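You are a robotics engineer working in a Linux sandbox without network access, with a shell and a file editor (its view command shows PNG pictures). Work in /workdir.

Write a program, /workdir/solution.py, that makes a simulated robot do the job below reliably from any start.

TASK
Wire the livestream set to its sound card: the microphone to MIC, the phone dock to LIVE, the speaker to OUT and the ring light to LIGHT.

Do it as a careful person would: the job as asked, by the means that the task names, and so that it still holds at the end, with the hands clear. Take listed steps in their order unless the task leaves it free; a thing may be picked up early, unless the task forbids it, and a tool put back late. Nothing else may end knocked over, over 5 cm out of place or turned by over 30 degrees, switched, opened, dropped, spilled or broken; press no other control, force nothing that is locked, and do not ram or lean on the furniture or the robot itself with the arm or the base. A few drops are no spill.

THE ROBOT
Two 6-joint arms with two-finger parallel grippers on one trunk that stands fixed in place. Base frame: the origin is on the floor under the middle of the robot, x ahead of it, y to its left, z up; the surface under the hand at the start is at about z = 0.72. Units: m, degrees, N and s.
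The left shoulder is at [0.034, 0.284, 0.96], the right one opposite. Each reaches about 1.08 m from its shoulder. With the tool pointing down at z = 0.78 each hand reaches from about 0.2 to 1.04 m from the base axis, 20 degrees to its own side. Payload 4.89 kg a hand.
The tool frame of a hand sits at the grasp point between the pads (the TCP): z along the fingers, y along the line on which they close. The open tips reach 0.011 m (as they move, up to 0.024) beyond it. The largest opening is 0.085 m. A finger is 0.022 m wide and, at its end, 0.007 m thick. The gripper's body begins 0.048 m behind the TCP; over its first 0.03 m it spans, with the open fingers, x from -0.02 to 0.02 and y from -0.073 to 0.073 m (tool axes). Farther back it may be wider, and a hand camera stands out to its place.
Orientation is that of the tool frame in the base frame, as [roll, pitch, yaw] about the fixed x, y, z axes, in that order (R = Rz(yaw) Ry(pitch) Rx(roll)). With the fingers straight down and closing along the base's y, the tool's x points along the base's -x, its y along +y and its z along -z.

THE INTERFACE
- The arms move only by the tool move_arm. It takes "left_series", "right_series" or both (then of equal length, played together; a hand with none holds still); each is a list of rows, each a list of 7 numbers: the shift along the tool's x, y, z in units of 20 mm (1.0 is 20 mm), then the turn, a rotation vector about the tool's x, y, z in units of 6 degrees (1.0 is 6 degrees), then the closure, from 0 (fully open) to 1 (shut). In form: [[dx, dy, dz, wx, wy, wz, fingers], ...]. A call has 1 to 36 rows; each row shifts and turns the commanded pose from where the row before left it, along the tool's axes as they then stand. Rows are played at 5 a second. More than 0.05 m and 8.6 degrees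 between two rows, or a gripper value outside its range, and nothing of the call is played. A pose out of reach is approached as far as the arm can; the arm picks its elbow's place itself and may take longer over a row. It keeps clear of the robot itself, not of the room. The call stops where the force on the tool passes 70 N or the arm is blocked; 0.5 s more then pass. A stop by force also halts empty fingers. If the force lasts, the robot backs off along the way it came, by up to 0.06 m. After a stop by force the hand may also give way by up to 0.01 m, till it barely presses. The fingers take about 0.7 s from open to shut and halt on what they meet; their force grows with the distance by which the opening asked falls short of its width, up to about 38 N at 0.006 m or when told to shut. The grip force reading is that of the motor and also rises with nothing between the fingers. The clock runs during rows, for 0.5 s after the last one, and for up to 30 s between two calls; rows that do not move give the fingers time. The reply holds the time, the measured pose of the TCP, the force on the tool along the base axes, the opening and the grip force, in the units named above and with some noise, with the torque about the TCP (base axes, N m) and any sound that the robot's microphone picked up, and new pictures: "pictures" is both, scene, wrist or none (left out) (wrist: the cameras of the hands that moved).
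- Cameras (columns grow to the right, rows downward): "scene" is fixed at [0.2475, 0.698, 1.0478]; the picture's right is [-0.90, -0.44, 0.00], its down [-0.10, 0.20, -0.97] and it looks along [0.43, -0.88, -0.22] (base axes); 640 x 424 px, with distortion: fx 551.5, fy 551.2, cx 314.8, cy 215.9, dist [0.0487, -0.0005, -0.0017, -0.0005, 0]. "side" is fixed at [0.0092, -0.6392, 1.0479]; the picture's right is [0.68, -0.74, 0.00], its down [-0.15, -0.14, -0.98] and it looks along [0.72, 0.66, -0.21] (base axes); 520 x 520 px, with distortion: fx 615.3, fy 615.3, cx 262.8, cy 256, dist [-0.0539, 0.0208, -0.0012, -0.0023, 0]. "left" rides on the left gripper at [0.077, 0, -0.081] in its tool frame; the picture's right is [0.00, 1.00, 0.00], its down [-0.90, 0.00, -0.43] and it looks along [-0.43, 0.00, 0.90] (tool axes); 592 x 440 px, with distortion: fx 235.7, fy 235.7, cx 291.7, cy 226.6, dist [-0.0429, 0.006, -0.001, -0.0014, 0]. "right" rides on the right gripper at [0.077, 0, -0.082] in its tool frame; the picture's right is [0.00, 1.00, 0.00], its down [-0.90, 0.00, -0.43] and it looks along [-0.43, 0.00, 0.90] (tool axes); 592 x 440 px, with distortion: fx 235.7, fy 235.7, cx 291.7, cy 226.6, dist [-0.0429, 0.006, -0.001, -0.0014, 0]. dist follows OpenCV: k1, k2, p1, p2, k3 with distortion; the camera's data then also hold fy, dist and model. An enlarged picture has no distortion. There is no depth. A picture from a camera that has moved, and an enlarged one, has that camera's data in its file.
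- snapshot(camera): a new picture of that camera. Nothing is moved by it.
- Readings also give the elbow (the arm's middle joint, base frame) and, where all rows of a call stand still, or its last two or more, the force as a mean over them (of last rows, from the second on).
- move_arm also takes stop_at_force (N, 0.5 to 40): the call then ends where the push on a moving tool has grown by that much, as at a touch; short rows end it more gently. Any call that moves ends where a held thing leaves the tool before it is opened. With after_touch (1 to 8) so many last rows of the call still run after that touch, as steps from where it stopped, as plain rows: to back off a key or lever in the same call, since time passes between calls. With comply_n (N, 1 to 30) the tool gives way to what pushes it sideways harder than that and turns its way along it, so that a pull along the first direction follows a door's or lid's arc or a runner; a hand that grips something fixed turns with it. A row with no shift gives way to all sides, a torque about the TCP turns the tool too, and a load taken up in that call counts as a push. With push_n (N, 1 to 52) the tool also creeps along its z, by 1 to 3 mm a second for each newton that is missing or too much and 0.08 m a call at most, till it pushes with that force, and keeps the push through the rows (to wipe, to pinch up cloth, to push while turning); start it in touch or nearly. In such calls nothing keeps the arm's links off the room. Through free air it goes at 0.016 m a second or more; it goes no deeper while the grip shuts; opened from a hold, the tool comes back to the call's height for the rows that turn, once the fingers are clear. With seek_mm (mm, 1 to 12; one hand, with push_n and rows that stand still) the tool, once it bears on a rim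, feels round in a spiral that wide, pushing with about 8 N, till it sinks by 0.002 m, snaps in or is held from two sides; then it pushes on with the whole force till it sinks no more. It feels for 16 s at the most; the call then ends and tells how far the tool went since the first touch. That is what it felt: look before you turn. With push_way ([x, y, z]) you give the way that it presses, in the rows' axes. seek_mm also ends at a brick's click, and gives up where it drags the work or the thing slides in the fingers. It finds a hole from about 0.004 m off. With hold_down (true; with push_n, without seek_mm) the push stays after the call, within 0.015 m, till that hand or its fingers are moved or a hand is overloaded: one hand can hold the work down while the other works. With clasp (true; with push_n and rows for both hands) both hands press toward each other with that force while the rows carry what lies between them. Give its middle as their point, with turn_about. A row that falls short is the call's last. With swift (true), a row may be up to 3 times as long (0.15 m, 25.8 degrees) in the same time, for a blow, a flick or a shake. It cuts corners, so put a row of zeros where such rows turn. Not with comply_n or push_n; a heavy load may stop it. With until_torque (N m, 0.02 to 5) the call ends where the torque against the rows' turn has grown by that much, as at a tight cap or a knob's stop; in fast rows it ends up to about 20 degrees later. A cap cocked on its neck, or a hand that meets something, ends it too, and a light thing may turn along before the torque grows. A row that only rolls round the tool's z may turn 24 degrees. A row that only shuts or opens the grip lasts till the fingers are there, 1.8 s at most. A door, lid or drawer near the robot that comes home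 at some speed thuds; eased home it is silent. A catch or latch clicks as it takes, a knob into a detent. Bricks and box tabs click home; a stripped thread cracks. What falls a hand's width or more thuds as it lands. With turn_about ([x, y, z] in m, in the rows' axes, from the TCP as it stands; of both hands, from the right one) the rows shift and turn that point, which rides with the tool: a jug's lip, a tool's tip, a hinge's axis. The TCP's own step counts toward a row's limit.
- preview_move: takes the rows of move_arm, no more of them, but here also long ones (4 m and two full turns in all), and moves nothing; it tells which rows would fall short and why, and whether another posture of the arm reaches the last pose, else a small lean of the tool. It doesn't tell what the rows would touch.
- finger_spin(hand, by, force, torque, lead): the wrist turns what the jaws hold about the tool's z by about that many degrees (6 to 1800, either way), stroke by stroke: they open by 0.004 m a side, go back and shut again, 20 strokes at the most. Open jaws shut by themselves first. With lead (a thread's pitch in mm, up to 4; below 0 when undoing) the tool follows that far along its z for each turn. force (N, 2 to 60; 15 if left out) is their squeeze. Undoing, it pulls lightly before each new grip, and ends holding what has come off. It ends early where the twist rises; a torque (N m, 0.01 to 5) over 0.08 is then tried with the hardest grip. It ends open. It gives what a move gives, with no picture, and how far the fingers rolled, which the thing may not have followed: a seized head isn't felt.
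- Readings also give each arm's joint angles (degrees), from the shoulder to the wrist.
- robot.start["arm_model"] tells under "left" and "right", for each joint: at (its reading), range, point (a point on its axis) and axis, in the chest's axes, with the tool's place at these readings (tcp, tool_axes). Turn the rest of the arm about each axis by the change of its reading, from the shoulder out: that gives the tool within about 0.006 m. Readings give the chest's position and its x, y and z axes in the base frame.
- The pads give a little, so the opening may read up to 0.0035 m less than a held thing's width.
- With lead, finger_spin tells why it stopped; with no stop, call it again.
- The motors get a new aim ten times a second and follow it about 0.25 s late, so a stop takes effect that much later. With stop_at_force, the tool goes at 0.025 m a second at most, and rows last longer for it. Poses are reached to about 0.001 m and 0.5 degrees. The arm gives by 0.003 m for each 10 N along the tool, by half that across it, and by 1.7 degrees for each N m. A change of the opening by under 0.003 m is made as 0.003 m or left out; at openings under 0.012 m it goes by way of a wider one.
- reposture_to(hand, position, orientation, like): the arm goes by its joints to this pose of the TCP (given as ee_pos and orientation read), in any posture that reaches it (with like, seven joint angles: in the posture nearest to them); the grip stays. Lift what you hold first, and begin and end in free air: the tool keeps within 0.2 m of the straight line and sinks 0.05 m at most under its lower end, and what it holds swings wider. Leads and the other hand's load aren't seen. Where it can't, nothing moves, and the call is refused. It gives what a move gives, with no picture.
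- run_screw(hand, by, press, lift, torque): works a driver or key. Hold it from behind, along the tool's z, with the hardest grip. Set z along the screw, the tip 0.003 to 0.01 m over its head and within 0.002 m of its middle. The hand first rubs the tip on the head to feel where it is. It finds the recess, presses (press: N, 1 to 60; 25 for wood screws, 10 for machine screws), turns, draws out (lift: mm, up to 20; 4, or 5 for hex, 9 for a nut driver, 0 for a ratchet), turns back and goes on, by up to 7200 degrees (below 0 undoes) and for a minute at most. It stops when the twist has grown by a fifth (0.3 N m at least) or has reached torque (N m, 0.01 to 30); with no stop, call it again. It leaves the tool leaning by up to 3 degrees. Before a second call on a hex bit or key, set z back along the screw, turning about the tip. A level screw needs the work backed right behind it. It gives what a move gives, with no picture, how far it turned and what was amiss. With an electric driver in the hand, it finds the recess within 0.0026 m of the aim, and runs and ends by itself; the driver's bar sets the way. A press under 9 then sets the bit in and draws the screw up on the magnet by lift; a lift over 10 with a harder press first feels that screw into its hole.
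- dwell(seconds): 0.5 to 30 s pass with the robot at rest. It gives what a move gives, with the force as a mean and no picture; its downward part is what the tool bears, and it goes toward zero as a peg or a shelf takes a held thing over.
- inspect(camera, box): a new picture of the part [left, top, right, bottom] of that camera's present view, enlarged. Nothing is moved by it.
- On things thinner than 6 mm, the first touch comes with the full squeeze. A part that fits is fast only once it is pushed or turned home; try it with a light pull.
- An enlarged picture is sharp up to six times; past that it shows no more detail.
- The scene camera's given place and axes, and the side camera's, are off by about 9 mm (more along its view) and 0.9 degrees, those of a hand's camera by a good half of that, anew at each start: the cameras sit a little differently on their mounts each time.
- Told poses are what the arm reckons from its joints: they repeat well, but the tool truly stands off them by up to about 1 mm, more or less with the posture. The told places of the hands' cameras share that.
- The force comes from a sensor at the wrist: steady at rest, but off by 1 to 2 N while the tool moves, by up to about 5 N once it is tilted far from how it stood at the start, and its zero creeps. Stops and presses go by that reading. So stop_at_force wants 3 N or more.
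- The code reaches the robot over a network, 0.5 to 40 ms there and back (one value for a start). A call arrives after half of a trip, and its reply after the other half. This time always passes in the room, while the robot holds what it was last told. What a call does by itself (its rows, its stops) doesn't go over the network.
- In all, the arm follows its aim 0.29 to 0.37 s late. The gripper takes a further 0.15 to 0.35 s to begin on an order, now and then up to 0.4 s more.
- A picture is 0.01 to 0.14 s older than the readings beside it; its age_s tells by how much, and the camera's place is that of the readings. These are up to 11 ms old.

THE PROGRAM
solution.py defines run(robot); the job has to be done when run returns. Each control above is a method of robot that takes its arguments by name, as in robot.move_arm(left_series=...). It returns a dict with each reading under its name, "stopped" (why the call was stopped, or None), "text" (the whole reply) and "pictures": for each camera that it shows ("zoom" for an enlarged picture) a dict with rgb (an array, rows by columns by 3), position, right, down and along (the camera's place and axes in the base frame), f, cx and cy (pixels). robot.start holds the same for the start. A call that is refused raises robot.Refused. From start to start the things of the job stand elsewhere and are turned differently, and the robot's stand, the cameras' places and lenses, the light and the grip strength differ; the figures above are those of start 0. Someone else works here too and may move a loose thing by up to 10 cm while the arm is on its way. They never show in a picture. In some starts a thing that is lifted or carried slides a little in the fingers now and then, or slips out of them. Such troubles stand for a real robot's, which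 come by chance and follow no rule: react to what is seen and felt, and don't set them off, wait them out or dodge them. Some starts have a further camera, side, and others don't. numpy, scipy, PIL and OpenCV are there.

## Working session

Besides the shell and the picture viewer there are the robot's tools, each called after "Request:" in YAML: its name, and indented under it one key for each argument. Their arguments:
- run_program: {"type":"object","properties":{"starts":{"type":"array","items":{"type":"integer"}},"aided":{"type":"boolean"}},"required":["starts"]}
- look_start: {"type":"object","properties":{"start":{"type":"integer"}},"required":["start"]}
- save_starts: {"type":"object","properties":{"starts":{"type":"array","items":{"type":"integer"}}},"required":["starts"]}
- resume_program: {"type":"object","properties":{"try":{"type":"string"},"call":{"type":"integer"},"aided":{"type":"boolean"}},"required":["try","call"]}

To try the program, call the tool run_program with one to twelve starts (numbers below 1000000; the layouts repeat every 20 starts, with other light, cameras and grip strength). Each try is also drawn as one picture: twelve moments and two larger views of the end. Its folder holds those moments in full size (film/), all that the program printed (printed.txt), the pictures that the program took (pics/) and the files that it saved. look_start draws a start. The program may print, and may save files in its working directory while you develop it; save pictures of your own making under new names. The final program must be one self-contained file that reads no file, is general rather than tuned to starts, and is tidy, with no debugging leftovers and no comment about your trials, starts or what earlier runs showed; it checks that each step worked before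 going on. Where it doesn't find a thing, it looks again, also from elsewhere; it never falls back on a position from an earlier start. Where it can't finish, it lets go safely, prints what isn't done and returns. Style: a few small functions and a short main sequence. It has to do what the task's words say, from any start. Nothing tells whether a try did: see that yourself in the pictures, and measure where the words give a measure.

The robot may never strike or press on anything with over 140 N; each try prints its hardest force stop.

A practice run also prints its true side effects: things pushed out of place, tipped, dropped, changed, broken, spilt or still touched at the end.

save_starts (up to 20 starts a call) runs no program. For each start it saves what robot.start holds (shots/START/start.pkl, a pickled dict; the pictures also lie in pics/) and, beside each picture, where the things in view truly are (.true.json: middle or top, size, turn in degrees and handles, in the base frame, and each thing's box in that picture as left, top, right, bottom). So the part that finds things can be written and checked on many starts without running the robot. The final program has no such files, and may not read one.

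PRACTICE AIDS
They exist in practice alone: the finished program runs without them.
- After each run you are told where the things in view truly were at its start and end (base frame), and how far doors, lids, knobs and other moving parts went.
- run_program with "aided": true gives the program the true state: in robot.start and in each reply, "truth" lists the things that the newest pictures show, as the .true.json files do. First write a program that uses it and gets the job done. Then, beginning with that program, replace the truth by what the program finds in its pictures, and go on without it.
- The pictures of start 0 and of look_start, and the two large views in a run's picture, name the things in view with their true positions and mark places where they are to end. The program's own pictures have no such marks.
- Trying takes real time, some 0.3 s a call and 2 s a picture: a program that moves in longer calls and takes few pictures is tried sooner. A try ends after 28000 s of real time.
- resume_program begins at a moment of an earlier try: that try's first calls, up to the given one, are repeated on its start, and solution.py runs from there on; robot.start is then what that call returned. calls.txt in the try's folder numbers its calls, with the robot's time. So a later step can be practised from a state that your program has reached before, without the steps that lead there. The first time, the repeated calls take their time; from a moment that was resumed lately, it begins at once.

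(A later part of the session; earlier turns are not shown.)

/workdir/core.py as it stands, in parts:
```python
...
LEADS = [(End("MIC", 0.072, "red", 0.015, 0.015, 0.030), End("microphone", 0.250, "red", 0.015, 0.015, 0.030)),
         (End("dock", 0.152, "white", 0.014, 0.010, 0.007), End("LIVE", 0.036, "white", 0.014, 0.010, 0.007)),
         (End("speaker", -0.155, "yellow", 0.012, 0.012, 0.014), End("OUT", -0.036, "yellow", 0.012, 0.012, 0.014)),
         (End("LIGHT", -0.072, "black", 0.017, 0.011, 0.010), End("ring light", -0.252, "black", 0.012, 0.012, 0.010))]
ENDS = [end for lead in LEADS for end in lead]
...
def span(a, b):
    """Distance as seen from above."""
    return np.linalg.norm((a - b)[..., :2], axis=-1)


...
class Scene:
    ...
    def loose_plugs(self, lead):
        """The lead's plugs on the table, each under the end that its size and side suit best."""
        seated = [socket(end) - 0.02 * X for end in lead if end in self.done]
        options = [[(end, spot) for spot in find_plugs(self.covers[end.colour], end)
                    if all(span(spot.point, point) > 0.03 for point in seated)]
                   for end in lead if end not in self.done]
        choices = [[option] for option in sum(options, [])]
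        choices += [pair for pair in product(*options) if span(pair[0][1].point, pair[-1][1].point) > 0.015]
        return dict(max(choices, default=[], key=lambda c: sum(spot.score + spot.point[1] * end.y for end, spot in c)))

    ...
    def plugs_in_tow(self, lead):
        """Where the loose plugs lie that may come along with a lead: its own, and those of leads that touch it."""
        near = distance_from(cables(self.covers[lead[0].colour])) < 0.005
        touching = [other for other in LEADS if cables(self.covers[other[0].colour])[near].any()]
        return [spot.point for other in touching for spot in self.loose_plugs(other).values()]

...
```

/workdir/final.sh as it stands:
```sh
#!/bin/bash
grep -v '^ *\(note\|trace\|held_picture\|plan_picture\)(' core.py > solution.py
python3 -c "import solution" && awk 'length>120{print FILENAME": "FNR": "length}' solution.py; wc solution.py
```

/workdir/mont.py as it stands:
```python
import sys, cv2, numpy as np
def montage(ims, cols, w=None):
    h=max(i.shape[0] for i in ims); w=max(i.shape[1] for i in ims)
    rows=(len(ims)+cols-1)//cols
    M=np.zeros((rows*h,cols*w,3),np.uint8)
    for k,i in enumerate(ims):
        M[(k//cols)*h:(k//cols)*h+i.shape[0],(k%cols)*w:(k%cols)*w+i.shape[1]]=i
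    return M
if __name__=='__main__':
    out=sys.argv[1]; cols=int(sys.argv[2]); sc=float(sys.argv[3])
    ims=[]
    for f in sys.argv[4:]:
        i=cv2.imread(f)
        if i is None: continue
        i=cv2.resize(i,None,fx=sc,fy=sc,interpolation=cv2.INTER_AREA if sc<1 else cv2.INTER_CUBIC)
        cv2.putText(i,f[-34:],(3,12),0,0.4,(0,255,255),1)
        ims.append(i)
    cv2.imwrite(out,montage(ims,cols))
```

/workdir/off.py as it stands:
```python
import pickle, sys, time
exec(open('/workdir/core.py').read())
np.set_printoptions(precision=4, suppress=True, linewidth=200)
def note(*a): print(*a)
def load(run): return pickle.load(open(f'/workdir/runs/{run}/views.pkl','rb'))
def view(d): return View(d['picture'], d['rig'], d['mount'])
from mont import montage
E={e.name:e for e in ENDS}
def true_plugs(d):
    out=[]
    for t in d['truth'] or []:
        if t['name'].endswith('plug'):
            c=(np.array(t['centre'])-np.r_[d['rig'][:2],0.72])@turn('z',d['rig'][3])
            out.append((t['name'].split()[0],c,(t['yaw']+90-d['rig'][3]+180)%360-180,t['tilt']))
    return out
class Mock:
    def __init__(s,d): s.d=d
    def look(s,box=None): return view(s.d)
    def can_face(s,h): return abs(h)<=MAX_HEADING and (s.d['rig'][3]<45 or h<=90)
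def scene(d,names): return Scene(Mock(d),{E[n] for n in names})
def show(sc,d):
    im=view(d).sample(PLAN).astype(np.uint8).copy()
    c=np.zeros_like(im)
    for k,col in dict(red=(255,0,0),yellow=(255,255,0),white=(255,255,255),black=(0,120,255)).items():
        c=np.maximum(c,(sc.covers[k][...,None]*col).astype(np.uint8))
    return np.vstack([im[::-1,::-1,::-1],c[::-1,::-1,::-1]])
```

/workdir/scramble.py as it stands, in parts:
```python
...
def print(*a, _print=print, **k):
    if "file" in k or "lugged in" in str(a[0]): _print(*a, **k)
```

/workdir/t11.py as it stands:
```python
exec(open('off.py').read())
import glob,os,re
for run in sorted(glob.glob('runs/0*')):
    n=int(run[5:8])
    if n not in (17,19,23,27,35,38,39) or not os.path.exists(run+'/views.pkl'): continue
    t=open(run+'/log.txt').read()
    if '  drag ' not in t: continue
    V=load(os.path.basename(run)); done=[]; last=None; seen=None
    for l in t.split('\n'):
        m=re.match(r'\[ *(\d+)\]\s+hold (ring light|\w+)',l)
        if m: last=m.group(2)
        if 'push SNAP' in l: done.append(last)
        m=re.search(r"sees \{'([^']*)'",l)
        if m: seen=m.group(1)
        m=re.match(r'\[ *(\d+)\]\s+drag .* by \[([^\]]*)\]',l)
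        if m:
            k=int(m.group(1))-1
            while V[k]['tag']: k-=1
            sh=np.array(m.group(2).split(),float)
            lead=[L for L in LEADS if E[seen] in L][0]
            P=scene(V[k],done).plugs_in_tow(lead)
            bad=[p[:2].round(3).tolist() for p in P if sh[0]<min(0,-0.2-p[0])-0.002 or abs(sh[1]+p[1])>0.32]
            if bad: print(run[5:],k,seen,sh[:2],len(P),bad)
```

```bash
cd /workdir && python3 - <<'EOF'
s=open('core.py').read()
a="for pair in product(*options) if span("
assert s.count(a)==1
open('core.py','w').write(s.replace(a,"for pair in product(*options) if pair and span("))
EOF
time python3 t11.py
```

```text
real	0m41.456s
user	0m37.358s
sys	0m3.538s
```

```bash
cd /workdir && python3 - <<'EOF'
exec(open('off.py').read())
V=load('039_start128')
for L in LEADS: print(L[0].colour,[p[:2].round(3).tolist() for p in scene(V[14],[]).plugs_in_tow(L)])
print('absent lead',scene(V[16],[]).plugs_in_tow(LEADS[2]))
print('all done',scene(V[-1],[e.name for e in ENDS]).plugs_in_tow(LEADS[1]))
EOF
cp core.py core_v8.py; ./final.sh; cp solution.py final_v8.py; grep -n "note(\|trace(\|_picture(\|open(\|pickle\|truth" solution.py; python3 -m pyflakes solution.py 2>&1 | head
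```

```text
red [[-0.09, 0.168], [-0.068, 0.27]]
white [[-0.049, 0.074], [-0.044, -0.019], [-0.129, -0.037], [-0.161, 0.049]]
yellow [[-0.049, 0.074], [-0.044, -0.019], [-0.129, -0.037], [-0.161, 0.049]]
black [[-0.069, -0.109], [-0.075, -0.201]]
absent lead []
all done []
  656  3975 30972 solution.py
python3.13: No module named pyflakes
```

Request:
run_program:
  starts: [40000,40101,40202,40303,40404,40505,40606,40707,40808,40909]

```text
start 40000: the program ran to its end; ended at 568 s after 405 calls; force stops 0; side effects: none; picture: runs/040_start40000/film.png
truly, at the start (base frame, m): red lead middle [0.495, 0.179, 0.723]; red plug middle [0.592, 0.228, 0.727], turned -88.0 degrees; red plug middle [0.595, 0.137, 0.727], turned -88.0 degrees; white lead middle [0.562, 0.047, 0.723]; white plug middle [0.643, 0.103, 0.725], turned -83.0 degrees; white plug middle [0.654, 0.011, 0.725], turned -83.0 degrees; yellow lead middle [0.588, -0.061, 0.723]; yellow plug middle [0.69, -0.071, 0.726], turned -122.0 degrees; yellow plug middle [0.641, -0.148, 0.726], turned -122.0 degrees; black lead middle [0.601, -0.312, 0.723]; black plug middle [0.676, -0.246, 0.725], turned -76.0 degrees; black plug middle [0.698, -0.335, 0.726], turned -76.0 degrees; shadow drum middle [0.62, -0.455, 0.759], turned -90.0 degrees; electric candle middle [0.575, -0.54, 0.762], turned -90.0 degrees; sweets tray leaflet middle [0.934, -0.45, 0.853], turned 90.0 degrees; green lantern roof middle [0.755, -0.555, 0.741], turned -90.0 degrees
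truly, at the end (base frame, m): red lead middle [0.655, 0.151, 0.745]; red plug middle [0.743, 0.24, 0.756], turned -90.0 degrees; red plug middle [0.743, 0.062, 0.756], turned -90.0 degrees; white lead middle [0.646, 0.084, 0.746]; white plug middle [0.731, 0.142, 0.756], turned -90.0 degrees; white plug middle [0.731, 0.026, 0.756], turned -90.0 degrees; yellow lead middle [0.647, -0.106, 0.743]; yellow plug middle [0.735, -0.046, 0.756], turned -90.0 degrees; yellow plug middle [0.735, -0.165, 0.756], turned -90.0 degrees; black lead middle [0.655, -0.172, 0.748]; black plug middle [0.732, -0.082, 0.756], turned -90.0 degrees; black plug middle [0.733, -0.262, 0.756], turned -90.0 degrees; shadow drum middle [0.62, -0.455, 0.759], turned -90.0 degrees; sweets tray leaflet middle [0.934, -0.45, 0.853], turned 90.0 degrees; electric candle middle [0.575, -0.54, 0.762], turned -90.0 degrees; green lantern roof middle [0.755, -0.555, 0.741], turned -90.0 degrees
All four leads are plugged in.

start 40101: the program ran to its end; ended at 529 s after 406 calls; force stops 0; side effects: none; picture: runs/040_start40101/film.png
truly, at the start (base frame, m): red lead middle [0.505, 0.16, 0.725]; red plug middle [0.592, 0.219, 0.727], turned -84.0 degrees; red plug middle [0.614, 0.127, 0.727], turned -84.0 degrees; white lead middle [0.541, 0.108, 0.723]; white plug middle [0.623, 0.162, 0.725], turned -85.0 degrees; white plug middle [0.632, 0.07, 0.725], turned -85.0 degrees; yellow lead middle [0.522, -0.022, 0.723]; yellow plug middle [0.608, 0.032, 0.726], turned -85.0 degrees; yellow plug middle [0.617, -0.06, 0.726], turned -85.0 degrees; black lead middle [0.466, -0.175, 0.723]; black plug middle [0.56, -0.141, 0.725], turned -97.0 degrees; black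 plug middle [0.548, -0.232, 0.726], turned -97.0 degrees; shadow drum middle [0.57, -0.405, 0.759], turned -90.0 degrees; sweets tray leaflet middle [0.884, -0.4, 0.853], turned 90.0 degrees; phin leaflet middle [0.884, 0.04, 0.853], turned 90.0 degrees; electric candle middle [0.525, -0.49, 0.762], turned -90.0 degrees
truly, at the end (base frame, m): red lead middle [0.605, 0.201, 0.747]; red plug middle [0.693, 0.29, 0.756], turned -90.0 degrees; red plug middle [0.693, 0.112, 0.756], turned -90.0 degrees; white lead middle [0.597, 0.134, 0.744]; white plug middle [0.681, 0.192, 0.756], turned -90.0 degrees; white plug middle [0.681, 0.076, 0.756], turned -90.0 degrees; yellow lead middle [0.597, -0.055, 0.743]; yellow plug middle [0.685, 0.004, 0.756], turned -90.0 degrees; yellow plug middle [0.685, -0.115, 0.756], turned -90.0 degrees; black lead middle [0.605, -0.121, 0.747]; black plug middle [0.682, -0.032, 0.756], turned -90.0 degrees; black plug middle [0.683, -0.212, 0.756], turned -90.0 degrees; shadow drum middle [0.57, -0.405, 0.759], turned -90.0 degrees; sweets tray leaflet middle [0.884, -0.4, 0.853], turned 90.0 degrees; electric candle middle [0.525, -0.49, 0.762], turned -90.0 degrees; green lantern roof middle [0.705, -0.505, 0.741], turned -90.0 degrees
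All four leads are plugged in.

start 40202: the program ran to its end; ended at 587 s after 411 calls; force stops 0; side effects: none; picture: runs/040_start40202/film.png
truly, at the start (base frame, m): red lead middle [0.533, 0.232, 0.723]; red plug middle [0.642, 0.229, 0.727], turned -117.0 degrees; red plug middle [0.601, 0.147, 0.727], turned -116.0 degrees; white lead middle [0.57, 0.081, 0.723]; white plug middle [0.668, 0.095, 0.725], turned -110.0 degrees; white plug middle [0.636, 0.008, 0.725], turned -110.0 degrees; yellow lead middle [0.545, -0.034, 0.723]; yellow plug middle [0.645, -0.051, 0.726], turned -126.0 degrees; yellow plug middle [0.59, -0.125, 0.726], turned -126.0 degrees; black lead middle [0.605, -0.24, 0.723]; black plug middle [0.703, -0.221, 0.725], turned -107.0 degrees; black plug middle [0.677, -0.309, 0.726], turned -106.0 degrees; shadow drum middle [0.62, -0.455, 0.759], turned -90.0 degrees; electric candle middle [0.575, -0.54, 0.762], turned -90.0 degrees; green lantern roof middle [0.755, -0.555, 0.741], turned -90.0 degrees
truly, at the end (base frame, m): red lead middle [0.656, 0.151, 0.744]; red plug middle [0.743, 0.24, 0.756], turned -90.0 degrees; red plug middle [0.743, 0.062, 0.756], turned -90.0 degrees; white lead middle [0.646, 0.084, 0.745]; white plug middle [0.731, 0.142, 0.756], turned -90.0 degrees; white plug middle [0.731, 0.026, 0.756], turned -90.0 degrees; yellow lead middle [0.647, -0.105, 0.743]; yellow plug middle [0.735, -0.046, 0.756], turned -90.0 degrees; yellow plug middle [0.735, -0.165, 0.756], turned -90.0 degrees; black lead middle [0.655, -0.171, 0.747]; black plug middle [0.732, -0.082, 0.756], turned -90.0 degrees; black plug middle [0.733, -0.262, 0.756], turned -90.0 degrees; shadow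 drum middle [0.62, -0.455, 0.759], turned -90.0 degrees; sweets tray leaflet middle [0.934, -0.45, 0.853], turned 90.0 degrees; electric candle middle [0.575, -0.54, 0.762], turned -90.0 degrees; green lantern roof middle [0.755, -0.555, 0.741], turned -90.0 degrees
All four leads are plugged in.

start 40303: the program ran to its end; ended at 576 s after 405 calls; force stops 0; side effects: none; picture: runs/040_start40303/film.png
truly, at the start (base frame, m): red lead middle [0.409, -0.229, 0.719]; red plug middle [0.357, -0.133, 0.727], turned 3.0 degrees; red plug middle [0.449, -0.128, 0.727], turned 3.0 degrees; white lead middle [0.615, -0.099, 0.724]; white plug middle [0.601, -0.001, 0.725], turned -20.0 degrees; white plug middle [0.688, -0.032, 0.725], turned -20.0 degrees; yellow lead middle [0.684, -0.127, 0.723]; yellow plug middle [0.645, -0.034, 0.726], turned -4.0 degrees; yellow plug middle [0.737, -0.04, 0.726], turned -4.0 degrees; black lead middle [0.855, -0.13, 0.723]; black plug middle [0.813, -0.039, 0.725], turned -3.0 degrees; black plug middle [0.905, -0.044, 0.726], turned -3.0 degrees; phin leaflet middle [0.61, 0.234, 0.853], turned -180.0 degrees; gold phin cup middle [0.455, 0.405, 0.75], turned -180.0 degrees
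truly, at the end (base frame, m): red lead middle [0.449, -0.045, 0.745]; red plug middle [0.36, 0.043, 0.756], turned 0.0 degrees; red plug middle [0.538, 0.043, 0.756], turned 0.0 degrees; white lead middle [0.516, -0.054, 0.749]; white plug middle [0.458, 0.031, 0.756], turned 0.0 degrees; white plug middle [0.574, 0.031, 0.757], turned 0.0 degrees; yellow lead middle [0.706, -0.053, 0.744]; yellow plug middle [0.646, 0.035, 0.756], turned 0.0 degrees; yellow plug middle [0.765, 0.035, 0.756], turned 0.0 degrees; black lead middle [0.771, -0.045, 0.748]; black plug middle [0.682, 0.032, 0.756], turned 0.0 degrees; black plug middle [0.862, 0.033, 0.756], turned 0.0 degrees; shadow drum middle [1.055, -0.08, 0.759], turned 0.0 degrees; sweets tray leaflet middle [1.05, 0.234, 0.853], turned -180.0 degrees; electric candle middle [1.14, -0.125, 0.762], turned 0.0 degrees; green lantern roof middle [1.155, 0.055, 0.741], turned 0.0 degrees
All four leads are plugged in.

start 40404: the program ran to its end; ended at 523 s after 400 calls; force stops 0; side effects: none; picture: runs/040_start40404/film.png
truly, at the start (base frame, m): red lead middle [0.524, 0.223, 0.723]; red plug middle [0.63, 0.25, 0.727], turned -101.0 degrees; red plug middle [0.612, 0.16, 0.727], turned -101.0 degrees; white lead middle [0.528, 0.084, 0.723]; white plug middle [0.625, 0.102, 0.725], turned -108.0 degrees; white plug middle [0.597, 0.014, 0.725], turned -108.0 degrees; yellow lead middle [0.532, -0.126, 0.723]; yellow plug middle [0.614, -0.066, 0.726], turned -81.0 degrees; yellow plug middle [0.629, -0.157, 0.726], turned -81.0 degrees; black lead middle [0.485, -0.297, 0.723]; black plug middle [0.567, -0.241, 0.725], turned -83.0 degrees; black plug middle [0.578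, -0.332, 0.726], turned -83.0 degrees; shadow drum middle [0.57, -0.505, 0.759], turned -90.0 degrees; sweets tray leaflet middle [0.884, -0.5, 0.853], turned 90.0 degrees; green lantern roof middle [0.705, -0.605, 0.741], turned -90.0 degrees; electric candle middle [0.525, -0.59, 0.762], turned -90.0 degrees
truly, at the end (base frame, m): red lead middle [0.605, 0.101, 0.747]; red plug middle [0.693, 0.19, 0.756], turned -90.0 degrees; red plug middle [0.693, 0.012, 0.756], turned -90.0 degrees; white lead middle [0.597, 0.034, 0.743]; white plug middle [0.681, 0.092, 0.756], turned -90.0 degrees; white plug middle [0.681, -0.024, 0.756], turned -90.0 degrees; yellow lead middle [0.597, -0.155, 0.743]; yellow plug middle [0.685, -0.096, 0.756], turned -90.0 degrees; yellow plug middle [0.685, -0.215, 0.756], turned -90.0 degrees; black lead middle [0.605, -0.221, 0.748]; black plug middle [0.682, -0.132, 0.756], turned -90.0 degrees; black plug middle [0.683, -0.312, 0.756], turned -90.0 degrees; shadow drum middle [0.57, -0.505, 0.759], turned -90.0 degrees; sweets tray leaflet middle [0.884, -0.5, 0.853], turned 90.0 degrees; green lantern roof middle [0.705, -0.605, 0.741], turned -90.0 degrees; electric candle middle [0.525, -0.59, 0.762], turned -90.0 degrees
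All four leads are plugged in.

start 40505: the program ran to its end; ended at 625 s after 435 calls; force stops 0; side effects: none; picture: runs/040_start40505/film.png
truly, at the start (base frame, m): red lead middle [0.562, 0.256, 0.723]; red plug middle [0.671, 0.248, 0.727], turned -119.0 degrees; red plug middle [0.626, 0.168, 0.727], turned -119.0 degrees; white lead middle [0.507, 0.011, 0.722]; white plug middle [0.545, 0.093, 0.725], turned -62.0 degrees; white plug middle [0.622, 0.008, 0.725], turned -72.0 degrees; yellow lead middle [0.539, 0.014, 0.724]; yellow plug middle [0.647, 0.043, 0.726], turned -96.0 degrees; yellow plug middle [0.611, -0.04, 0.726], turned -91.0 degrees; black lead middle [0.618, -0.315, 0.723]; black plug middle [0.688, -0.244, 0.725], turned -73.0 degrees; black plug middle [0.716, -0.332, 0.726], turned -72.0 degrees; shadow drum middle [0.62, -0.455, 0.759], turned -90.0 degrees
truly, at the end (base frame, m): red lead middle [0.655, 0.152, 0.745]; red plug middle [0.743, 0.24, 0.756], turned -90.0 degrees; red plug middle [0.743, 0.062, 0.756], turned -90.0 degrees; white lead middle [0.646, 0.084, 0.746]; white plug middle [0.731, 0.142, 0.756], turned -90.0 degrees; white plug middle [0.731, 0.026, 0.756], turned -90.0 degrees; yellow lead middle [0.647, -0.106, 0.743]; yellow plug middle [0.735, -0.046, 0.756], turned -90.0 degrees; yellow plug middle [0.735, -0.165, 0.756], turned -90.0 degrees; black lead middle [0.655, -0.171, 0.747]; black plug middle [0.732, -0.082, 0.756], turned -90.0 degrees; black plug middle [0.733, -0.262, 0.756], turned -90.0 degrees; shadow drum middle [0.62, -0.455, 0.759], turned -90.0 degrees; sweets tray leaflet middle [0.934, -0.45, 0.853], turned 90.0 degrees; electric candle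 middle [0.575, -0.54, 0.762], turned -90.0 degrees; green lantern roof middle [0.755, -0.555, 0.741], turned -90.0 degrees
yellow lead: no place to drag the plug to
All four leads are plugged in.

start 40606: the program ran to its end; ended at 652 s after 435 calls; force stops 0; side effects: none; picture: runs/040_start40606/film.png
truly, at the start (base frame, m): red lead middle [0.586, 0.27, 0.723]; red plug middle [0.695, 0.278, 0.727], turned -111.0 degrees; red plug middle [0.662, 0.192, 0.727], turned -111.0 degrees; white lead middle [0.567, -0.056, 0.724]; white plug middle [0.652, -0.005, 0.725], turned -87.0 degrees; white plug middle [0.657, -0.097, 0.725], turned -88.0 degrees; yellow lead middle [0.545, -0.05, 0.726]; yellow plug middle [0.615, -0.045, 0.726], turned 112.0 degrees; yellow plug middle [0.619, -0.104, 0.732], turned 36.0 degrees; black lead middle [0.513, -0.186, 0.723]; black plug middle [0.607, -0.19, 0.725], turned -126.0 degrees; black plug middle [0.568, -0.277, 0.726], turned -124.0 degrees; shadow drum middle [0.62, -0.455, 0.759], turned -90.0 degrees; electric candle middle [0.575, -0.54, 0.762], turned -90.0 degrees; green lantern roof middle [0.755, -0.555, 0.741], turned -90.0 degrees; sweets tray leaflet middle [0.934, -0.45, 0.853], turned 90.0 degrees
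truly, at the end (base frame, m): red lead middle [0.656, 0.151, 0.744]; red plug middle [0.743, 0.24, 0.756], turned -90.0 degrees; red plug middle [0.743, 0.062, 0.756], turned -90.0 degrees; white lead middle [0.647, 0.081, 0.745]; white plug middle [0.731, 0.142, 0.756], turned -90.0 degrees; white plug middle [0.731, 0.026, 0.756], turned -90.0 degrees; yellow lead middle [0.7, -0.078, 0.741]; yellow plug middle [0.735, -0.046, 0.756], turned 90.0 degrees; yellow plug middle [0.735, -0.165, 0.756], turned 90.0 degrees; black lead middle [0.656, -0.171, 0.746]; black plug middle [0.732, -0.082, 0.756], turned -90.0 degrees; black plug middle [0.733, -0.262, 0.756], turned -90.0 degrees; shadow drum middle [0.62, -0.455, 0.759], turned -90.0 degrees; sweets tray leaflet middle [0.934, -0.45, 0.853], turned 90.0 degrees; electric candle middle [0.575, -0.54, 0.762], turned -90.0 degrees; green lantern roof middle [0.755, -0.555, 0.741], turned -90.0 degrees
All four leads are plugged in.

start 40707: the program ran to its end; ended at 609 s after 447 calls; force stops 0; side effects: none; picture: runs/040_start40707/film.png
truly, at the start (base frame, m): red lead middle [0.586, 0.235, 0.723]; red plug middle [0.648, 0.325, 0.727], turned -59.0 degrees; red plug middle [0.695, 0.246, 0.727], turned -59.0 degrees; white lead middle [0.606, 0.022, 0.723]; white plug middle [0.689, 0.075, 0.725], turned -86.0 degrees; white plug middle [0.696, -0.017, 0.725], turned -86.0 degrees; yellow lead middle [0.552, 0.025, 0.724]; yellow plug middle [0.655, 0.025, 0.726], turned -115.0 degrees; yellow plug middle [0.613, -0.056, 0.726], turned -116.0 degrees; black lead middle [0.601, -0.237, 0.723]; black plug middle [0.683, -0.181, 0.725], turned -83.0 degrees; black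 plug middle [0.694, -0.272, 0.726], turned -83.0 degrees; shadow drum middle [0.62, -0.405, 0.759], turned -90.0 degrees; electric candle middle [0.575, -0.49, 0.762], turned -90.0 degrees
truly, at the end (base frame, m): red lead middle [0.655, 0.201, 0.745]; red plug middle [0.743, 0.29, 0.756], turned -90.0 degrees; red plug middle [0.743, 0.112, 0.756], turned -90.0 degrees; white lead middle [0.646, 0.134, 0.745]; white plug middle [0.731, 0.192, 0.756], turned -90.0 degrees; white plug middle [0.731, 0.076, 0.756], turned -90.0 degrees; yellow lead middle [0.647, -0.055, 0.743]; yellow plug middle [0.735, 0.004, 0.756], turned -90.0 degrees; yellow plug middle [0.735, -0.115, 0.756], turned -90.0 degrees; black lead middle [0.655, -0.121, 0.747]; black plug middle [0.732, -0.032, 0.756], turned -90.0 degrees; black plug middle [0.733, -0.212, 0.756], turned -90.0 degrees; shadow drum middle [0.62, -0.405, 0.759], turned -90.0 degrees; sweets tray leaflet middle [0.934, -0.4, 0.853], turned 90.0 degrees; electric candle middle [0.575, -0.49, 0.762], turned -90.0 degrees; green lantern roof middle [0.755, -0.505, 0.741], turned -90.0 degrees
All four leads are plugged in.

start 40808: the program ran to its end; ended at 614 s after 446 calls; force stops 0; side effects: none; picture: runs/040_start40808/film.png
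truly, at the start (base frame, m): red lead middle [0.539, 0.215, 0.723]; red plug middle [0.639, 0.258, 0.727], turned -92.0 degrees; red plug middle [0.636, 0.166, 0.727], turned -92.0 degrees; white lead middle [0.609, 0.019, 0.723]; white plug middle [0.693, 0.063, 0.725], turned -87.0 degrees; white plug middle [0.698, -0.029, 0.725], turned -87.0 degrees; yellow lead middle [0.519, -0.034, 0.723]; yellow plug middle [0.588, 0.042, 0.726], turned -69.0 degrees; yellow plug middle [0.621, -0.044, 0.726], turned -69.0 degrees; black lead middle [0.586, -0.16, 0.723]; black plug middle [0.678, -0.12, 0.725], turned -94.0 degrees; black plug middle [0.672, -0.211, 0.726], turned -94.0 degrees; shadow drum middle [0.62, -0.455, 0.759], turned -90.0 degrees; electric candle middle [0.575, -0.54, 0.762], turned -90.0 degrees
truly, at the end (base frame, m): red lead middle [0.656, 0.151, 0.745]; red plug middle [0.743, 0.24, 0.756], turned -90.0 degrees; red plug middle [0.743, 0.062, 0.756], turned -90.0 degrees; white lead middle [0.646, 0.089, 0.745]; white plug middle [0.731, 0.142, 0.756], turned -90.0 degrees; white plug middle [0.731, 0.026, 0.756], turned -90.0 degrees; yellow lead middle [0.647, -0.105, 0.745]; yellow plug middle [0.735, -0.046, 0.756], turned -90.0 degrees; yellow plug middle [0.735, -0.165, 0.756], turned -90.0 degrees; black lead middle [0.656, -0.171, 0.746]; black plug middle [0.732, -0.082, 0.756], turned -90.0 degrees; black plug middle [0.733, -0.262, 0.756], turned -90.0 degrees; shadow drum middle [0.62, -0.455, 0.759], turned -90.0 degrees; sweets tray leaflet middle [0.934, -0.45, 0.853], turned 90.0 degrees; electric candle middle [0.575, -0.54, 0.762], turned -90.0 degrees; green lantern roof middle [0.755, -0.555, 0.741], turned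 -90.0 degrees
All four leads are plugged in.

start 40909: the program ran to its end; ended at 597 s after 425 calls; force stops 0; side effects: none; picture: runs/040_start40909/film.png
truly, at the start (base frame, m): red lead middle [0.374, -0.193, 0.723]; red plug middle [0.356, -0.086, 0.727], turned -15.0 degrees; red plug middle [0.444, -0.11, 0.727], turned -15.0 degrees; white lead middle [0.685, -0.166, 0.724]; white plug middle [0.605, -0.109, 0.725], turned 26.0 degrees; white plug middle [0.688, -0.067, 0.725], turned 26.0 degrees; yellow lead middle [0.681, -0.098, 0.723]; yellow plug middle [0.622, -0.015, 0.726], turned 9.0 degrees; yellow plug middle [0.713, -0.002, 0.726], turned 9.0 degrees; black lead middle [0.844, -0.114, 0.723]; black plug middle [0.805, -0.022, 0.725], turned -5.0 degrees; black plug middle [0.896, -0.029, 0.726], turned -4.0 degrees; phin leaflet middle [0.61, 0.234, 0.853], turned -180.0 degrees; red phin cup middle [0.735, 0.415, 0.75], turned -180.0 degrees; small coffee glass middle [0.83, 0.387, 0.759], turned -180.0 degrees; gold phin cup middle [0.455, 0.405, 0.75], turned -180.0 degrees
truly, at the end (base frame, m): red lead middle [0.449, -0.044, 0.745]; red plug middle [0.36, 0.043, 0.756], turned 0.0 degrees; red plug middle [0.538, 0.043, 0.756], turned 0.0 degrees; white lead middle [0.517, -0.053, 0.745]; white plug middle [0.458, 0.031, 0.756], turned 0.0 degrees; white plug middle [0.574, 0.031, 0.756], turned 0.0 degrees; yellow lead middle [0.706, -0.053, 0.743]; yellow plug middle [0.646, 0.035, 0.756], turned 0.0 degrees; yellow plug middle [0.765, 0.035, 0.756], turned 0.0 degrees; black lead middle [0.771, -0.045, 0.748]; black plug middle [0.682, 0.032, 0.756], turned 0.0 degrees; black plug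 middle [0.862, 0.033, 0.756], turned 0.0 degrees; shadow drum middle [1.055, -0.08, 0.759], turned 0.0 degrees; sweets tray leaflet middle [1.05, 0.234, 0.853], turned -180.0 degrees; electric candle middle [1.14, -0.125, 0.762], turned 0.0 degrees; green lantern roof middle [1.155, 0.055, 0.741], turned 0.0 degrees
All four leads are plugged in.
```

Request:
run_program:
  starts: [41010,41111,41212,41313,41414,41515,41616,41717,41818,41919]

```text
start 41010: the program ran to its end; ended at 604 s after 439 calls; force stops 0; side effects: none; picture: runs/041_start41010/film.png
truly, at the start (base frame, m): red lead middle [0.531, 0.162, 0.723]; red plug middle [0.635, 0.196, 0.727], turned -97.0 degrees; red plug middle [0.623, 0.105, 0.727], turned -97.0 degrees; white lead middle [0.61, 0.0, 0.723]; white plug middle [0.698, 0.045, 0.725], turned -91.0 degrees; white plug middle [0.696, -0.047, 0.725], turned -91.0 degrees; yellow lead middle [0.549, -0.021, 0.724]; yellow plug middle [0.64, 0.025, 0.726], turned -89.0 degrees; yellow plug middle [0.64, -0.067, 0.726], turned -90.0 degrees; black lead middle [0.554, -0.217, 0.723]; black plug middle [0.628, -0.149, 0.725], turned -75.0 degrees; black plug middle [0.652, -0.238, 0.726], turned -75.0 degrees; shadow drum middle [0.62, -0.405, 0.759], turned -90.0 degrees; electric candle middle [0.575, -0.49, 0.762], turned -90.0 degrees; green lantern roof middle [0.755, -0.505, 0.741], turned -90.0 degrees; sweets tray leaflet middle [0.934, -0.4, 0.853], turned 90.0 degrees
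truly, at the end (base frame, m): red lead middle [0.655, 0.201, 0.745]; red plug middle [0.743, 0.29, 0.756], turned -90.0 degrees; red plug middle [0.743, 0.112, 0.756], turned -90.0 degrees; white lead middle [0.646, 0.134, 0.745]; white plug middle [0.731, 0.192, 0.756], turned -90.0 degrees; white plug middle [0.731, 0.076, 0.756], turned -90.0 degrees; yellow lead middle [0.647, -0.056, 0.743]; yellow plug middle [0.735, 0.004, 0.756], turned -90.0 degrees; yellow plug middle [0.735, -0.115, 0.756], turned -90.0 degrees; black lead middle [0.655, -0.121, 0.747]; black plug middle [0.732, -0.032, 0.756], turned -90.0 degrees; black plug middle [0.733, -0.212, 0.756], turned -90.0 degrees; shadow drum middle [0.62, -0.405, 0.759], turned -90.0 degrees; sweets tray leaflet middle [0.934, -0.4, 0.853], turned 90.0 degrees; green lantern roof middle [0.755, -0.505, 0.741], turned -90.0 degrees; electric candle middle [0.575, -0.49, 0.762], turned -90.0 degrees
All four leads are plugged in.

start 41111: the program ran to its end; ended at 612 s after 430 calls; force stops 0; side effects: none; picture: runs/041_start41111/film.png
truly, at the start (base frame, m): red lead middle [0.585, 0.189, 0.723]; red plug middle [0.683, 0.236, 0.727], turned -90.0 degrees; red plug middle [0.684, 0.144, 0.727], turned -90.0 degrees; white lead middle [0.605, 0.066, 0.724]; white plug middle [0.692, 0.114, 0.725], turned -89.0 degrees; white plug middle [0.692, 0.022, 0.725], turned -89.0 degrees; yellow lead middle [0.554, 0.017, 0.723]; yellow plug middle [0.648, 0.058, 0.726], turned -93.0 degrees; yellow plug middle [0.643, -0.034, 0.726], turned -93.0 degrees; black lead middle [0.598, -0.15, 0.723]; black plug middle [0.698, -0.153, 0.725], turned -120.0 degrees; black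 plug middle [0.652, -0.233, 0.726], turned -120.0 degrees; shadow drum middle [0.62, -0.455, 0.759], turned -90.0 degrees
truly, at the end (base frame, m): red lead middle [0.655, 0.151, 0.747]; red plug middle [0.743, 0.24, 0.756], turned -90.0 degrees; red plug middle [0.743, 0.062, 0.756], turned -90.0 degrees; white lead middle [0.647, 0.084, 0.744]; white plug middle [0.731, 0.142, 0.756], turned -90.0 degrees; white plug middle [0.731, 0.026, 0.756], turned -90.0 degrees; yellow lead middle [0.647, -0.105, 0.743]; yellow plug middle [0.735, -0.046, 0.756], turned -90.0 degrees; yellow plug middle [0.735, -0.165, 0.756], turned -90.0 degrees; black lead middle [0.656, -0.169, 0.748]; black plug middle [0.732, -0.082, 0.756], turned -90.0 degrees; black plug middle [0.733, -0.262, 0.756], turned -90.0 degrees; shadow drum middle [0.62, -0.455, 0.759], turned -90.0 degrees; sweets tray leaflet middle [0.934, -0.45, 0.853], turned 90.0 degrees; electric candle middle [0.575, -0.54, 0.762], turned -90.0 degrees; green lantern roof middle [0.755, -0.555, 0.741], turned -90.0 degrees
black lead: no place to drag the plug to
All four leads are plugged in.

start 41212: the program ran to its end; ended at 582 s after 421 calls; force stops 0; side effects: none; picture: runs/041_start41212/film.png
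truly, at the start (base frame, m): red lead middle [0.577, 0.244, 0.723]; red plug middle [0.683, 0.269, 0.727], turned -102.0 degrees; red plug middle [0.665, 0.178, 0.727], turned -102.0 degrees; white lead middle [0.617, 0.011, 0.723]; white plug middle [0.698, 0.067, 0.725], turned -83.0 degrees; white plug middle [0.709, -0.024, 0.725], turned -83.0 degrees; yellow lead middle [0.604, -0.098, 0.723]; yellow plug middle [0.701, -0.067, 0.726], turned -99.0 degrees; yellow plug middle [0.687, -0.158, 0.726], turned -99.0 degrees; black lead middle [0.505, -0.229, 0.723]; black plug middle [0.582, -0.166, 0.725], turned -78.0 degrees; black plug middle [0.601, -0.256, 0.726], turned -78.0 degrees; shadow drum middle [0.62, -0.455, 0.759], turned -90.0 degrees; electric candle middle [0.575, -0.54, 0.762], turned -90.0 degrees; green lantern roof middle [0.755, -0.555, 0.741], turned -90.0 degrees; sweets tray leaflet middle [0.934, -0.45, 0.853], turned 90.0 degrees
truly, at the end (base frame, m): red lead middle [0.656, 0.151, 0.745]; red plug middle [0.743, 0.24, 0.756], turned -90.0 degrees; red plug middle [0.743, 0.062, 0.756], turned -90.0 degrees; white lead middle [0.646, 0.084, 0.745]; white plug middle [0.731, 0.142, 0.756], turned -90.0 degrees; white plug middle [0.731, 0.026, 0.756], turned -90.0 degrees; yellow lead middle [0.647, -0.106, 0.743]; yellow plug middle [0.735, -0.046, 0.756], turned -90.0 degrees; yellow plug middle [0.735, -0.165, 0.756], turned -90.0 degrees; black lead middle [0.655, -0.171, 0.748]; black plug middle [0.732, -0.082, 0.756], turned -90.0 degrees; black plug middle [0.733, -0.262, 0.756], turned -90.0 degrees; shadow drum middle [0.62, -0.455, 0.759], turned -90.0 degrees; sweets tray leaflet middle [0.934, -0.45, 0.853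], turned 90.0 degrees; green lantern roof middle [0.755, -0.555, 0.741], turned -90.0 degrees; electric candle middle [0.575, -0.54, 0.762], turned -90.0 degrees
All four leads are plugged in.

start 41313: the program ran to its end; ended at 700 s after 493 calls; force stops 0; side effects: none; picture: runs/041_start41313/film.png
truly, at the start (base frame, m): red lead middle [0.496, 0.136, 0.725]; red plug middle [0.594, 0.185, 0.727], turned -87.0 degrees; red plug middle [0.596, 0.096, 0.727], turned -87.0 degrees; white lead middle [0.603, 0.039, 0.723]; white plug middle [0.68, 0.101, 0.725], turned -78.0 degrees; white plug middle [0.696, 0.011, 0.725], turned -79.0 degrees; yellow lead middle [0.53, 0.081, 0.724]; yellow plug middle [0.619, 0.13, 0.726], turned -87.0 degrees; yellow plug middle [0.622, 0.038, 0.726], turned -88.0 degrees; black lead middle [0.533, -0.216, 0.723]; black plug middle [0.586, -0.131, 0.725], turned -60.0 degrees; black plug middle [0.633, -0.21, 0.726], turned -60.0 degrees; shadow drum middle [0.62, -0.405, 0.759], turned -90.0 degrees; electric candle middle [0.575, -0.49, 0.762], turned -90.0 degrees; green lantern roof middle [0.755, -0.505, 0.741], turned -90.0 degrees; sweets tray leaflet middle [0.934, -0.4, 0.853], turned 90.0 degrees
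truly, at the end (base frame, m): red lead middle [0.655, 0.202, 0.745]; red plug middle [0.743, 0.29, 0.756], turned -89.0 degrees; red plug middle [0.743, 0.112, 0.756], turned -90.0 degrees; white lead middle [0.646, 0.135, 0.748]; white plug middle [0.731, 0.192, 0.756], turned -90.0 degrees; white plug middle [0.731, 0.076, 0.757], turned -91.0 degrees; yellow lead middle [0.647, -0.055, 0.742]; yellow plug middle [0.735, 0.004, 0.756], turned -90.0 degrees; yellow plug middle [0.735, -0.115, 0.756], turned -90.0 degrees; black lead middle [0.655, -0.121, 0.747]; black plug middle [0.732, -0.032, 0.756], turned -90.0 degrees; black plug middle [0.733, -0.212, 0.755], turned -90.0 degrees; shadow drum middle [0.62, -0.405, 0.759], turned -90.0 degrees; sweets tray leaflet middle [0.934, -0.4, 0.853], turned 90.0 degrees; electric candle middle [0.575, -0.49, 0.762], turned -90.0 degrees; green lantern roof middle [0.755, -0.505, 0.741], turned -90.0 degrees
All four leads are plugged in.

start 41414: the program ran to its end; ended at 579 s after 423 calls; force stops 0; side effects: none; picture: runs/041_start41414/film.png
truly, at the start (base frame, m): red lead middle [0.546, 0.222, 0.723]; red plug middle [0.648, 0.261, 0.727], turned -94.0 degrees; red plug middle [0.641, 0.169, 0.727], turned -94.0 degrees; white lead middle [0.584, 0.034, 0.723]; white plug middle [0.65, 0.107, 0.725], turned -70.0 degrees; white plug middle [0.681, 0.021, 0.725], turned -70.0 degrees; yellow lead middle [0.553, -0.11, 0.723]; yellow plug middle [0.642, -0.064, 0.726], turned -87.0 degrees; yellow plug middle [0.646, -0.156, 0.726], turned -87.0 degrees; black lead middle [0.482, -0.229, 0.721]; black plug middle [0.561, -0.168, 0.725], turned -80.0 degrees; black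 plug middle [0.577, -0.258, 0.726], turned -80.0 degrees; shadow drum middle [0.62, -0.455, 0.759], turned -90.0 degrees; electric candle middle [0.575, -0.54, 0.762], turned -90.0 degrees; phin leaflet middle [0.934, -0.01, 0.853], turned 90.0 degrees
truly, at the end (base frame, m): red lead middle [0.656, 0.151, 0.745]; red plug middle [0.743, 0.24, 0.756], turned -90.0 degrees; red plug middle [0.743, 0.062, 0.756], turned -90.0 degrees; white lead middle [0.646, 0.084, 0.745]; white plug middle [0.731, 0.142, 0.756], turned -90.0 degrees; white plug middle [0.731, 0.026, 0.756], turned -90.0 degrees; yellow lead middle [0.647, -0.103, 0.741]; yellow plug middle [0.735, -0.046, 0.756], turned -90.0 degrees; yellow plug middle [0.735, -0.165, 0.756], turned -90.0 degrees; black lead middle [0.655, -0.171, 0.745]; black plug middle [0.732, -0.082, 0.756], turned -90.0 degrees; black plug middle [0.732, -0.262, 0.755], turned -89.0 degrees; shadow drum middle [0.62, -0.455, 0.759], turned -90.0 degrees; sweets tray leaflet middle [0.934, -0.45, 0.853], turned 90.0 degrees; green lantern roof middle [0.755, -0.555, 0.741], turned -90.0 degrees; electric candle middle [0.575, -0.54, 0.762], turned -90.0 degrees
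All four leads are plugged in.

start 41515: the program ran to its end; ended at 571 s after 411 calls; force stops 0; side effects: none; picture: runs/041_start41515/film.png
truly, at the start (base frame, m): red lead middle [0.57, 0.134, 0.723]; red plug middle [0.674, 0.167, 0.727], turned -98.0 degrees; red plug middle [0.661, 0.076, 0.727], turned -98.0 degrees; white lead middle [0.556, -0.061, 0.724]; white plug middle [0.634, -0.001, 0.725], turned -81.0 degrees; white plug middle [0.649, -0.092, 0.725], turned -81.0 degrees; yellow lead middle [0.587, -0.097, 0.723]; yellow plug middle [0.679, -0.053, 0.726], turned -91.0 degrees; yellow plug middle [0.677, -0.145, 0.726], turned -91.0 degrees; black lead middle [0.471, -0.223, 0.719]; black plug middle [0.54, -0.152, 0.725], turned -72.0 degrees; black plug middle [0.569, -0.238, 0.726], turned -72.0 degrees; shadow drum middle [0.62, -0.455, 0.759], turned -90.0 degrees; electric candle middle [0.575, -0.54, 0.762], turned -90.0 degrees; sweets tray leaflet middle [0.934, -0.45, 0.853], turned 90.0 degrees; green lantern roof middle [0.755, -0.555, 0.741], turned -90.0 degrees
truly, at the end (base frame, m): red lead middle [0.656, 0.151, 0.745]; red plug middle [0.743, 0.24, 0.756], turned -90.0 degrees; red plug middle [0.743, 0.062, 0.756], turned -90.0 degrees; white lead middle [0.646, 0.084, 0.746]; white plug middle [0.731, 0.142, 0.756], turned -90.0 degrees; white plug middle [0.731, 0.026, 0.756], turned -90.0 degrees; yellow lead middle [0.647, -0.106, 0.743]; yellow plug middle [0.735, -0.046, 0.756], turned -90.0 degrees; yellow plug middle [0.735, -0.165, 0.756], turned -90.0 degrees; black lead middle [0.655, -0.171, 0.747]; black plug middle [0.732, -0.082, 0.756], turned -90.0 degrees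; black plug middle [0.733, -0.262, 0.756], turned -90.0 degrees; shadow drum middle [0.62, -0.455, 0.759], turned -90.0 degrees; sweets tray leaflet middle [0.934, -0.45, 0.853], turned 90.0 degrees; electric candle middle [0.575, -0.54, 0.762], turned -90.0 degrees; green lantern roof middle [0.755, -0.555, 0.741], turned -90.0 degrees
All four leads are plugged in.

start 41616: the program ran to its end; ended at 603 s after 436 calls; force stops 0; side effects: none; picture: runs/041_start41616/film.png
truly, at the start (base frame, m): red lead middle [0.52, 0.21, 0.723]; red plug middle [0.621, 0.251, 0.727], turned -93.0 degrees; red plug middle [0.616, 0.16, 0.727], turned -93.0 degrees; white lead middle [0.607, 0.126, 0.728]; white plug middle [0.698, 0.16, 0.725], turned -97.0 degrees; white plug middle [0.688, 0.069, 0.725], turned -96.0 degrees; yellow lead middle [0.522, 0.003, 0.723]; yellow plug middle [0.611, 0.052, 0.726], turned -88.0 degrees; yellow plug middle [0.615, -0.04, 0.726], turned -88.0 degrees; black lead middle [0.55, -0.19, 0.723]; black plug middle [0.65, -0.18, 0.725], turned -112.0 degrees; black plug middle [0.616, -0.266, 0.726], turned -112.0 degrees; shadow drum middle [0.62, -0.455, 0.759], turned -90.0 degrees; electric candle middle [0.575, -0.54, 0.762], turned -90.0 degrees
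truly, at the end (base frame, m): red lead middle [0.656, 0.152, 0.744]; red plug middle [0.743, 0.24, 0.756], turned -90.0 degrees; red plug middle [0.743, 0.062, 0.756], turned -90.0 degrees; white lead middle [0.646, 0.085, 0.751]; white plug middle [0.731, 0.142, 0.756], turned -90.0 degrees; white plug middle [0.731, 0.026, 0.756], turned -90.0 degrees; yellow lead middle [0.647, -0.105, 0.743]; yellow plug middle [0.735, -0.046, 0.756], turned -90.0 degrees; yellow plug middle [0.735, -0.165, 0.756], turned -90.0 degrees; black lead middle [0.655, -0.171, 0.747]; black plug middle [0.732, -0.082, 0.756], turned -90.0 degrees; black plug middle [0.733, -0.262, 0.756], turned -90.0 degrees; shadow drum middle [0.62, -0.455, 0.759], turned -90.0 degrees; sweets tray leaflet middle [0.934, -0.45, 0.853], turned 90.0 degrees; electric candle middle [0.575, -0.54, 0.762], turned -90.0 degrees; green lantern roof middle [0.755, -0.555, 0.741], turned -90.0 degrees
white lead: the lead caught while it was dragged
All four leads are plugged in.

start 41717: the program ran to its end; ended at 519 s after 404 calls; force stops 0; side effects: none; picture: runs/041_start41717/film.png
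truly, at the start (base frame, m): red lead middle [0.537, 0.151, 0.723]; red plug middle [0.623, 0.218, 0.727], turned -77.0 degrees; red plug middle [0.643, 0.128, 0.727], turned -77.0 degrees; white lead middle [0.536, -0.028, 0.723]; white plug middle [0.591, 0.054, 0.725], turned -62.0 degrees; white plug middle [0.635, -0.027, 0.725], turned -62.0 degrees; yellow lead middle [0.602, -0.134, 0.723]; yellow plug middle [0.701, -0.115, 0.726], turned -106.0 degrees; yellow plug middle [0.676, -0.203, 0.726], turned -106.0 degrees; black lead middle [0.568, -0.301, 0.723]; black plug middle [0.659, -0.258, 0.725], turned -92.0 degrees; black plug middle [0.655, -0.35, 0.726], turned -92.0 degrees; shadow drum middle [0.62, -0.505, 0.759], turned -90.0 degrees; electric candle middle [0.575, -0.59, 0.762], turned -90.0 degrees; sweets tray leaflet middle [0.934, -0.5, 0.853], turned 90.0 degrees; green lantern roof middle [0.755, -0.605, 0.741], turned -90.0 degrees
truly, at the end (base frame, m): red lead middle [0.656, 0.101, 0.745]; red plug middle [0.743, 0.19, 0.756], turned -90.0 degrees; red plug middle [0.743, 0.012, 0.756], turned -90.0 degrees; white lead middle [0.646, 0.034, 0.745]; white plug middle [0.731, 0.092, 0.756], turned -90.0 degrees; white plug middle [0.731, -0.024, 0.756], turned -90.0 degrees; yellow lead middle [0.647, -0.156, 0.743]; yellow plug middle [0.735, -0.096, 0.756], turned -90.0 degrees; yellow plug middle [0.735, -0.215, 0.756], turned -90.0 degrees; black lead middle [0.655, -0.221, 0.747]; black plug middle [0.732, -0.132, 0.756], turned -90.0 degrees; black plug middle [0.733, -0.312, 0.755], turned -90.0 degrees; shadow drum middle [0.62, -0.505, 0.759], turned -90.0 degrees; sweets tray leaflet middle [0.934, -0.5, 0.853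], turned 90.0 degrees; electric candle middle [0.575, -0.59, 0.762], turned -90.0 degrees; green lantern roof middle [0.755, -0.605, 0.741], turned -90.0 degrees
All four leads are plugged in.

start 41818: the program ran to its end; ended at 656 s after 472 calls; force stops 0; side effects: none; picture: runs/041_start41818/film.png
truly, at the start (base frame, m): red lead middle [0.502, -0.211, 0.723]; red plug middle [0.449, -0.116, 0.727], turned 4.0 degrees; red plug middle [0.541, -0.11, 0.727], turned 4.0 degrees; white lead middle [0.609, -0.114, 0.723]; white plug middle [0.546, -0.037, 0.725], turned 12.0 degrees; white plug middle [0.636, -0.019, 0.725], turned 12.0 degrees; yellow lead middle [0.675, -0.173, 0.724]; yellow plug middle [0.605, -0.1, 0.726], turned 18.0 degrees; yellow plug middle [0.693, -0.073, 0.726], turned 17.0 degrees; black lead middle [0.807, -0.134, 0.723]; black plug middle [0.768, -0.043, 0.725], turned -5.0 degrees; black plug middle [0.859, -0.05, 0.726], turned -5.0 degrees; phin leaflet middle [0.61, 0.234, 0.853], turned -180.0 degrees
truly, at the end (base frame, m): red lead middle [0.449, -0.045, 0.745]; red plug middle [0.36, 0.043, 0.756], turned 0.0 degrees; red plug middle [0.538, 0.043, 0.756], turned 0.0 degrees; white lead middle [0.516, -0.054, 0.746]; white plug middle [0.458, 0.031, 0.756], turned 0.0 degrees; white plug middle [0.574, 0.031, 0.756], turned 0.0 degrees; yellow lead middle [0.706, -0.053, 0.743]; yellow plug middle [0.646, 0.035, 0.756], turned 0.0 degrees; yellow plug middle [0.765, 0.035, 0.756], turned 0.0 degrees; black lead middle [0.772, -0.044, 0.748]; black plug middle [0.682, 0.032, 0.756], turned 0.0 degrees; black plug middle [0.862, 0.033, 0.756], turned 0.0 degrees; shadow drum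 middle [1.055, -0.08, 0.759], turned 0.0 degrees; sweets tray leaflet middle [1.05, 0.234, 0.853], turned -180.0 degrees; green lantern roof middle [1.155, 0.055, 0.741], turned 0.0 degrees; electric candle middle [1.14, -0.125, 0.762], turned 0.0 degrees
black lead: the plug was gone at a closer look
black lead: the plug was gone at a closer look
black lead: no free stretch of cable
All four leads are plugged in.

start 41919: the program ran to its end; ended at 602 s after 430 calls; force stops 0; side effects: none; picture: runs/041_start41919/film.png
truly, at the start (base frame, m): red lead middle [0.399, -0.203, 0.723]; red plug middle [0.363, -0.1, 0.727], turned -6.0 degrees; red plug middle [0.454, -0.109, 0.727], turned -6.0 degrees; white lead middle [0.558, -0.168, 0.723]; white plug middle [0.522, -0.076, 0.725], turned -7.0 degrees; white plug middle [0.613, -0.087, 0.725], turned -7.0 degrees; yellow lead middle [0.677, -0.096, 0.723]; yellow plug middle [0.62, -0.012, 0.726], turned 8.0 degrees; yellow plug middle [0.711, 0.001, 0.726], turned 8.0 degrees; black lead middle [0.838, -0.141, 0.723]; black plug middle [0.771, -0.067, 0.725], turned 14.0 degrees; black plug middle [0.861, -0.044, 0.726], turned 14.0 degrees; phin leaflet middle [0.61, 0.235, 0.853], turned -180.0 degrees
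truly, at the end (base frame, m): red lead middle [0.449, -0.044, 0.745]; red plug middle [0.36, 0.043, 0.756], turned 0.0 degrees; red plug middle [0.538, 0.043, 0.756], turned 0.0 degrees; white lead middle [0.516, -0.053, 0.746]; white plug middle [0.458, 0.031, 0.756], turned 0.0 degrees; white plug middle [0.574, 0.031, 0.756], turned 0.0 degrees; yellow lead middle [0.706, -0.053, 0.743]; yellow plug middle [0.646, 0.035, 0.756], turned 0.0 degrees; yellow plug middle [0.765, 0.035, 0.756], turned 0.0 degrees; black lead middle [0.771, -0.045, 0.748]; black plug middle [0.682, 0.033, 0.756], turned 0.0 degrees; black plug middle [0.862, 0.033, 0.756], turned 0.0 degrees; shadow drum middle [1.055, -0.08, 0.759], turned 0.0 degrees; sweets tray leaflet middle [1.05, 0.235, 0.853], turned -180.0 degrees; electric candle middle [1.14, -0.125, 0.762], turned 0.0 degrees; green lantern roof middle [1.155, 0.055, 0.741], turned 0.0 degrees
All four leads are plugged in.
```

```bash
cd /workdir && cmp solution.py final_v8.py && cmp solution.py runs/041_start41919/solution.py && echo same; python3 - <<'EOF'
import cv2,glob,os
from mont import montage
ims=[]
for r in sorted(glob.glob('runs/04[01]_*')):
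    im=cv2.resize(cv2.imread(r+'/film.png')[600:,:640],(400,250),interpolation=cv2.INTER_AREA)
    last=cv2.imread(sorted(glob.glob(r+'/film/*.png'))[-1])
    im=cv2.resize(last,(400,266),interpolation=cv2.INTER_AREA)
    cv2.putText(im,r[14:],(5,258),0,0.6,(0,0,255),2); ims.append(im)
cv2.imwrite('v/ends.png',montage(ims,4))
p=sorted(glob.glob('runs/041_start41818/pics/*.png'))[-12:]
print([os.path.basename(x) for x in p])
ims=[cv2.resize(cv2.imread(x)[::-1,::-1],(420,312),interpolation=cv2.INTER_AREA) for x in p]
cv2.imwrite('v/m.png',montage(ims,4))
EOF
```

```text
same
['293_right.png', '295_zoom.png', '297_right.png', '299_zoom.png', '301_zoom.png', '303_right.png', '306_zoom.png', '338_right.png', '340_right.png', '342_zoom.png', '357_right.png', '359_zoom.png']
```

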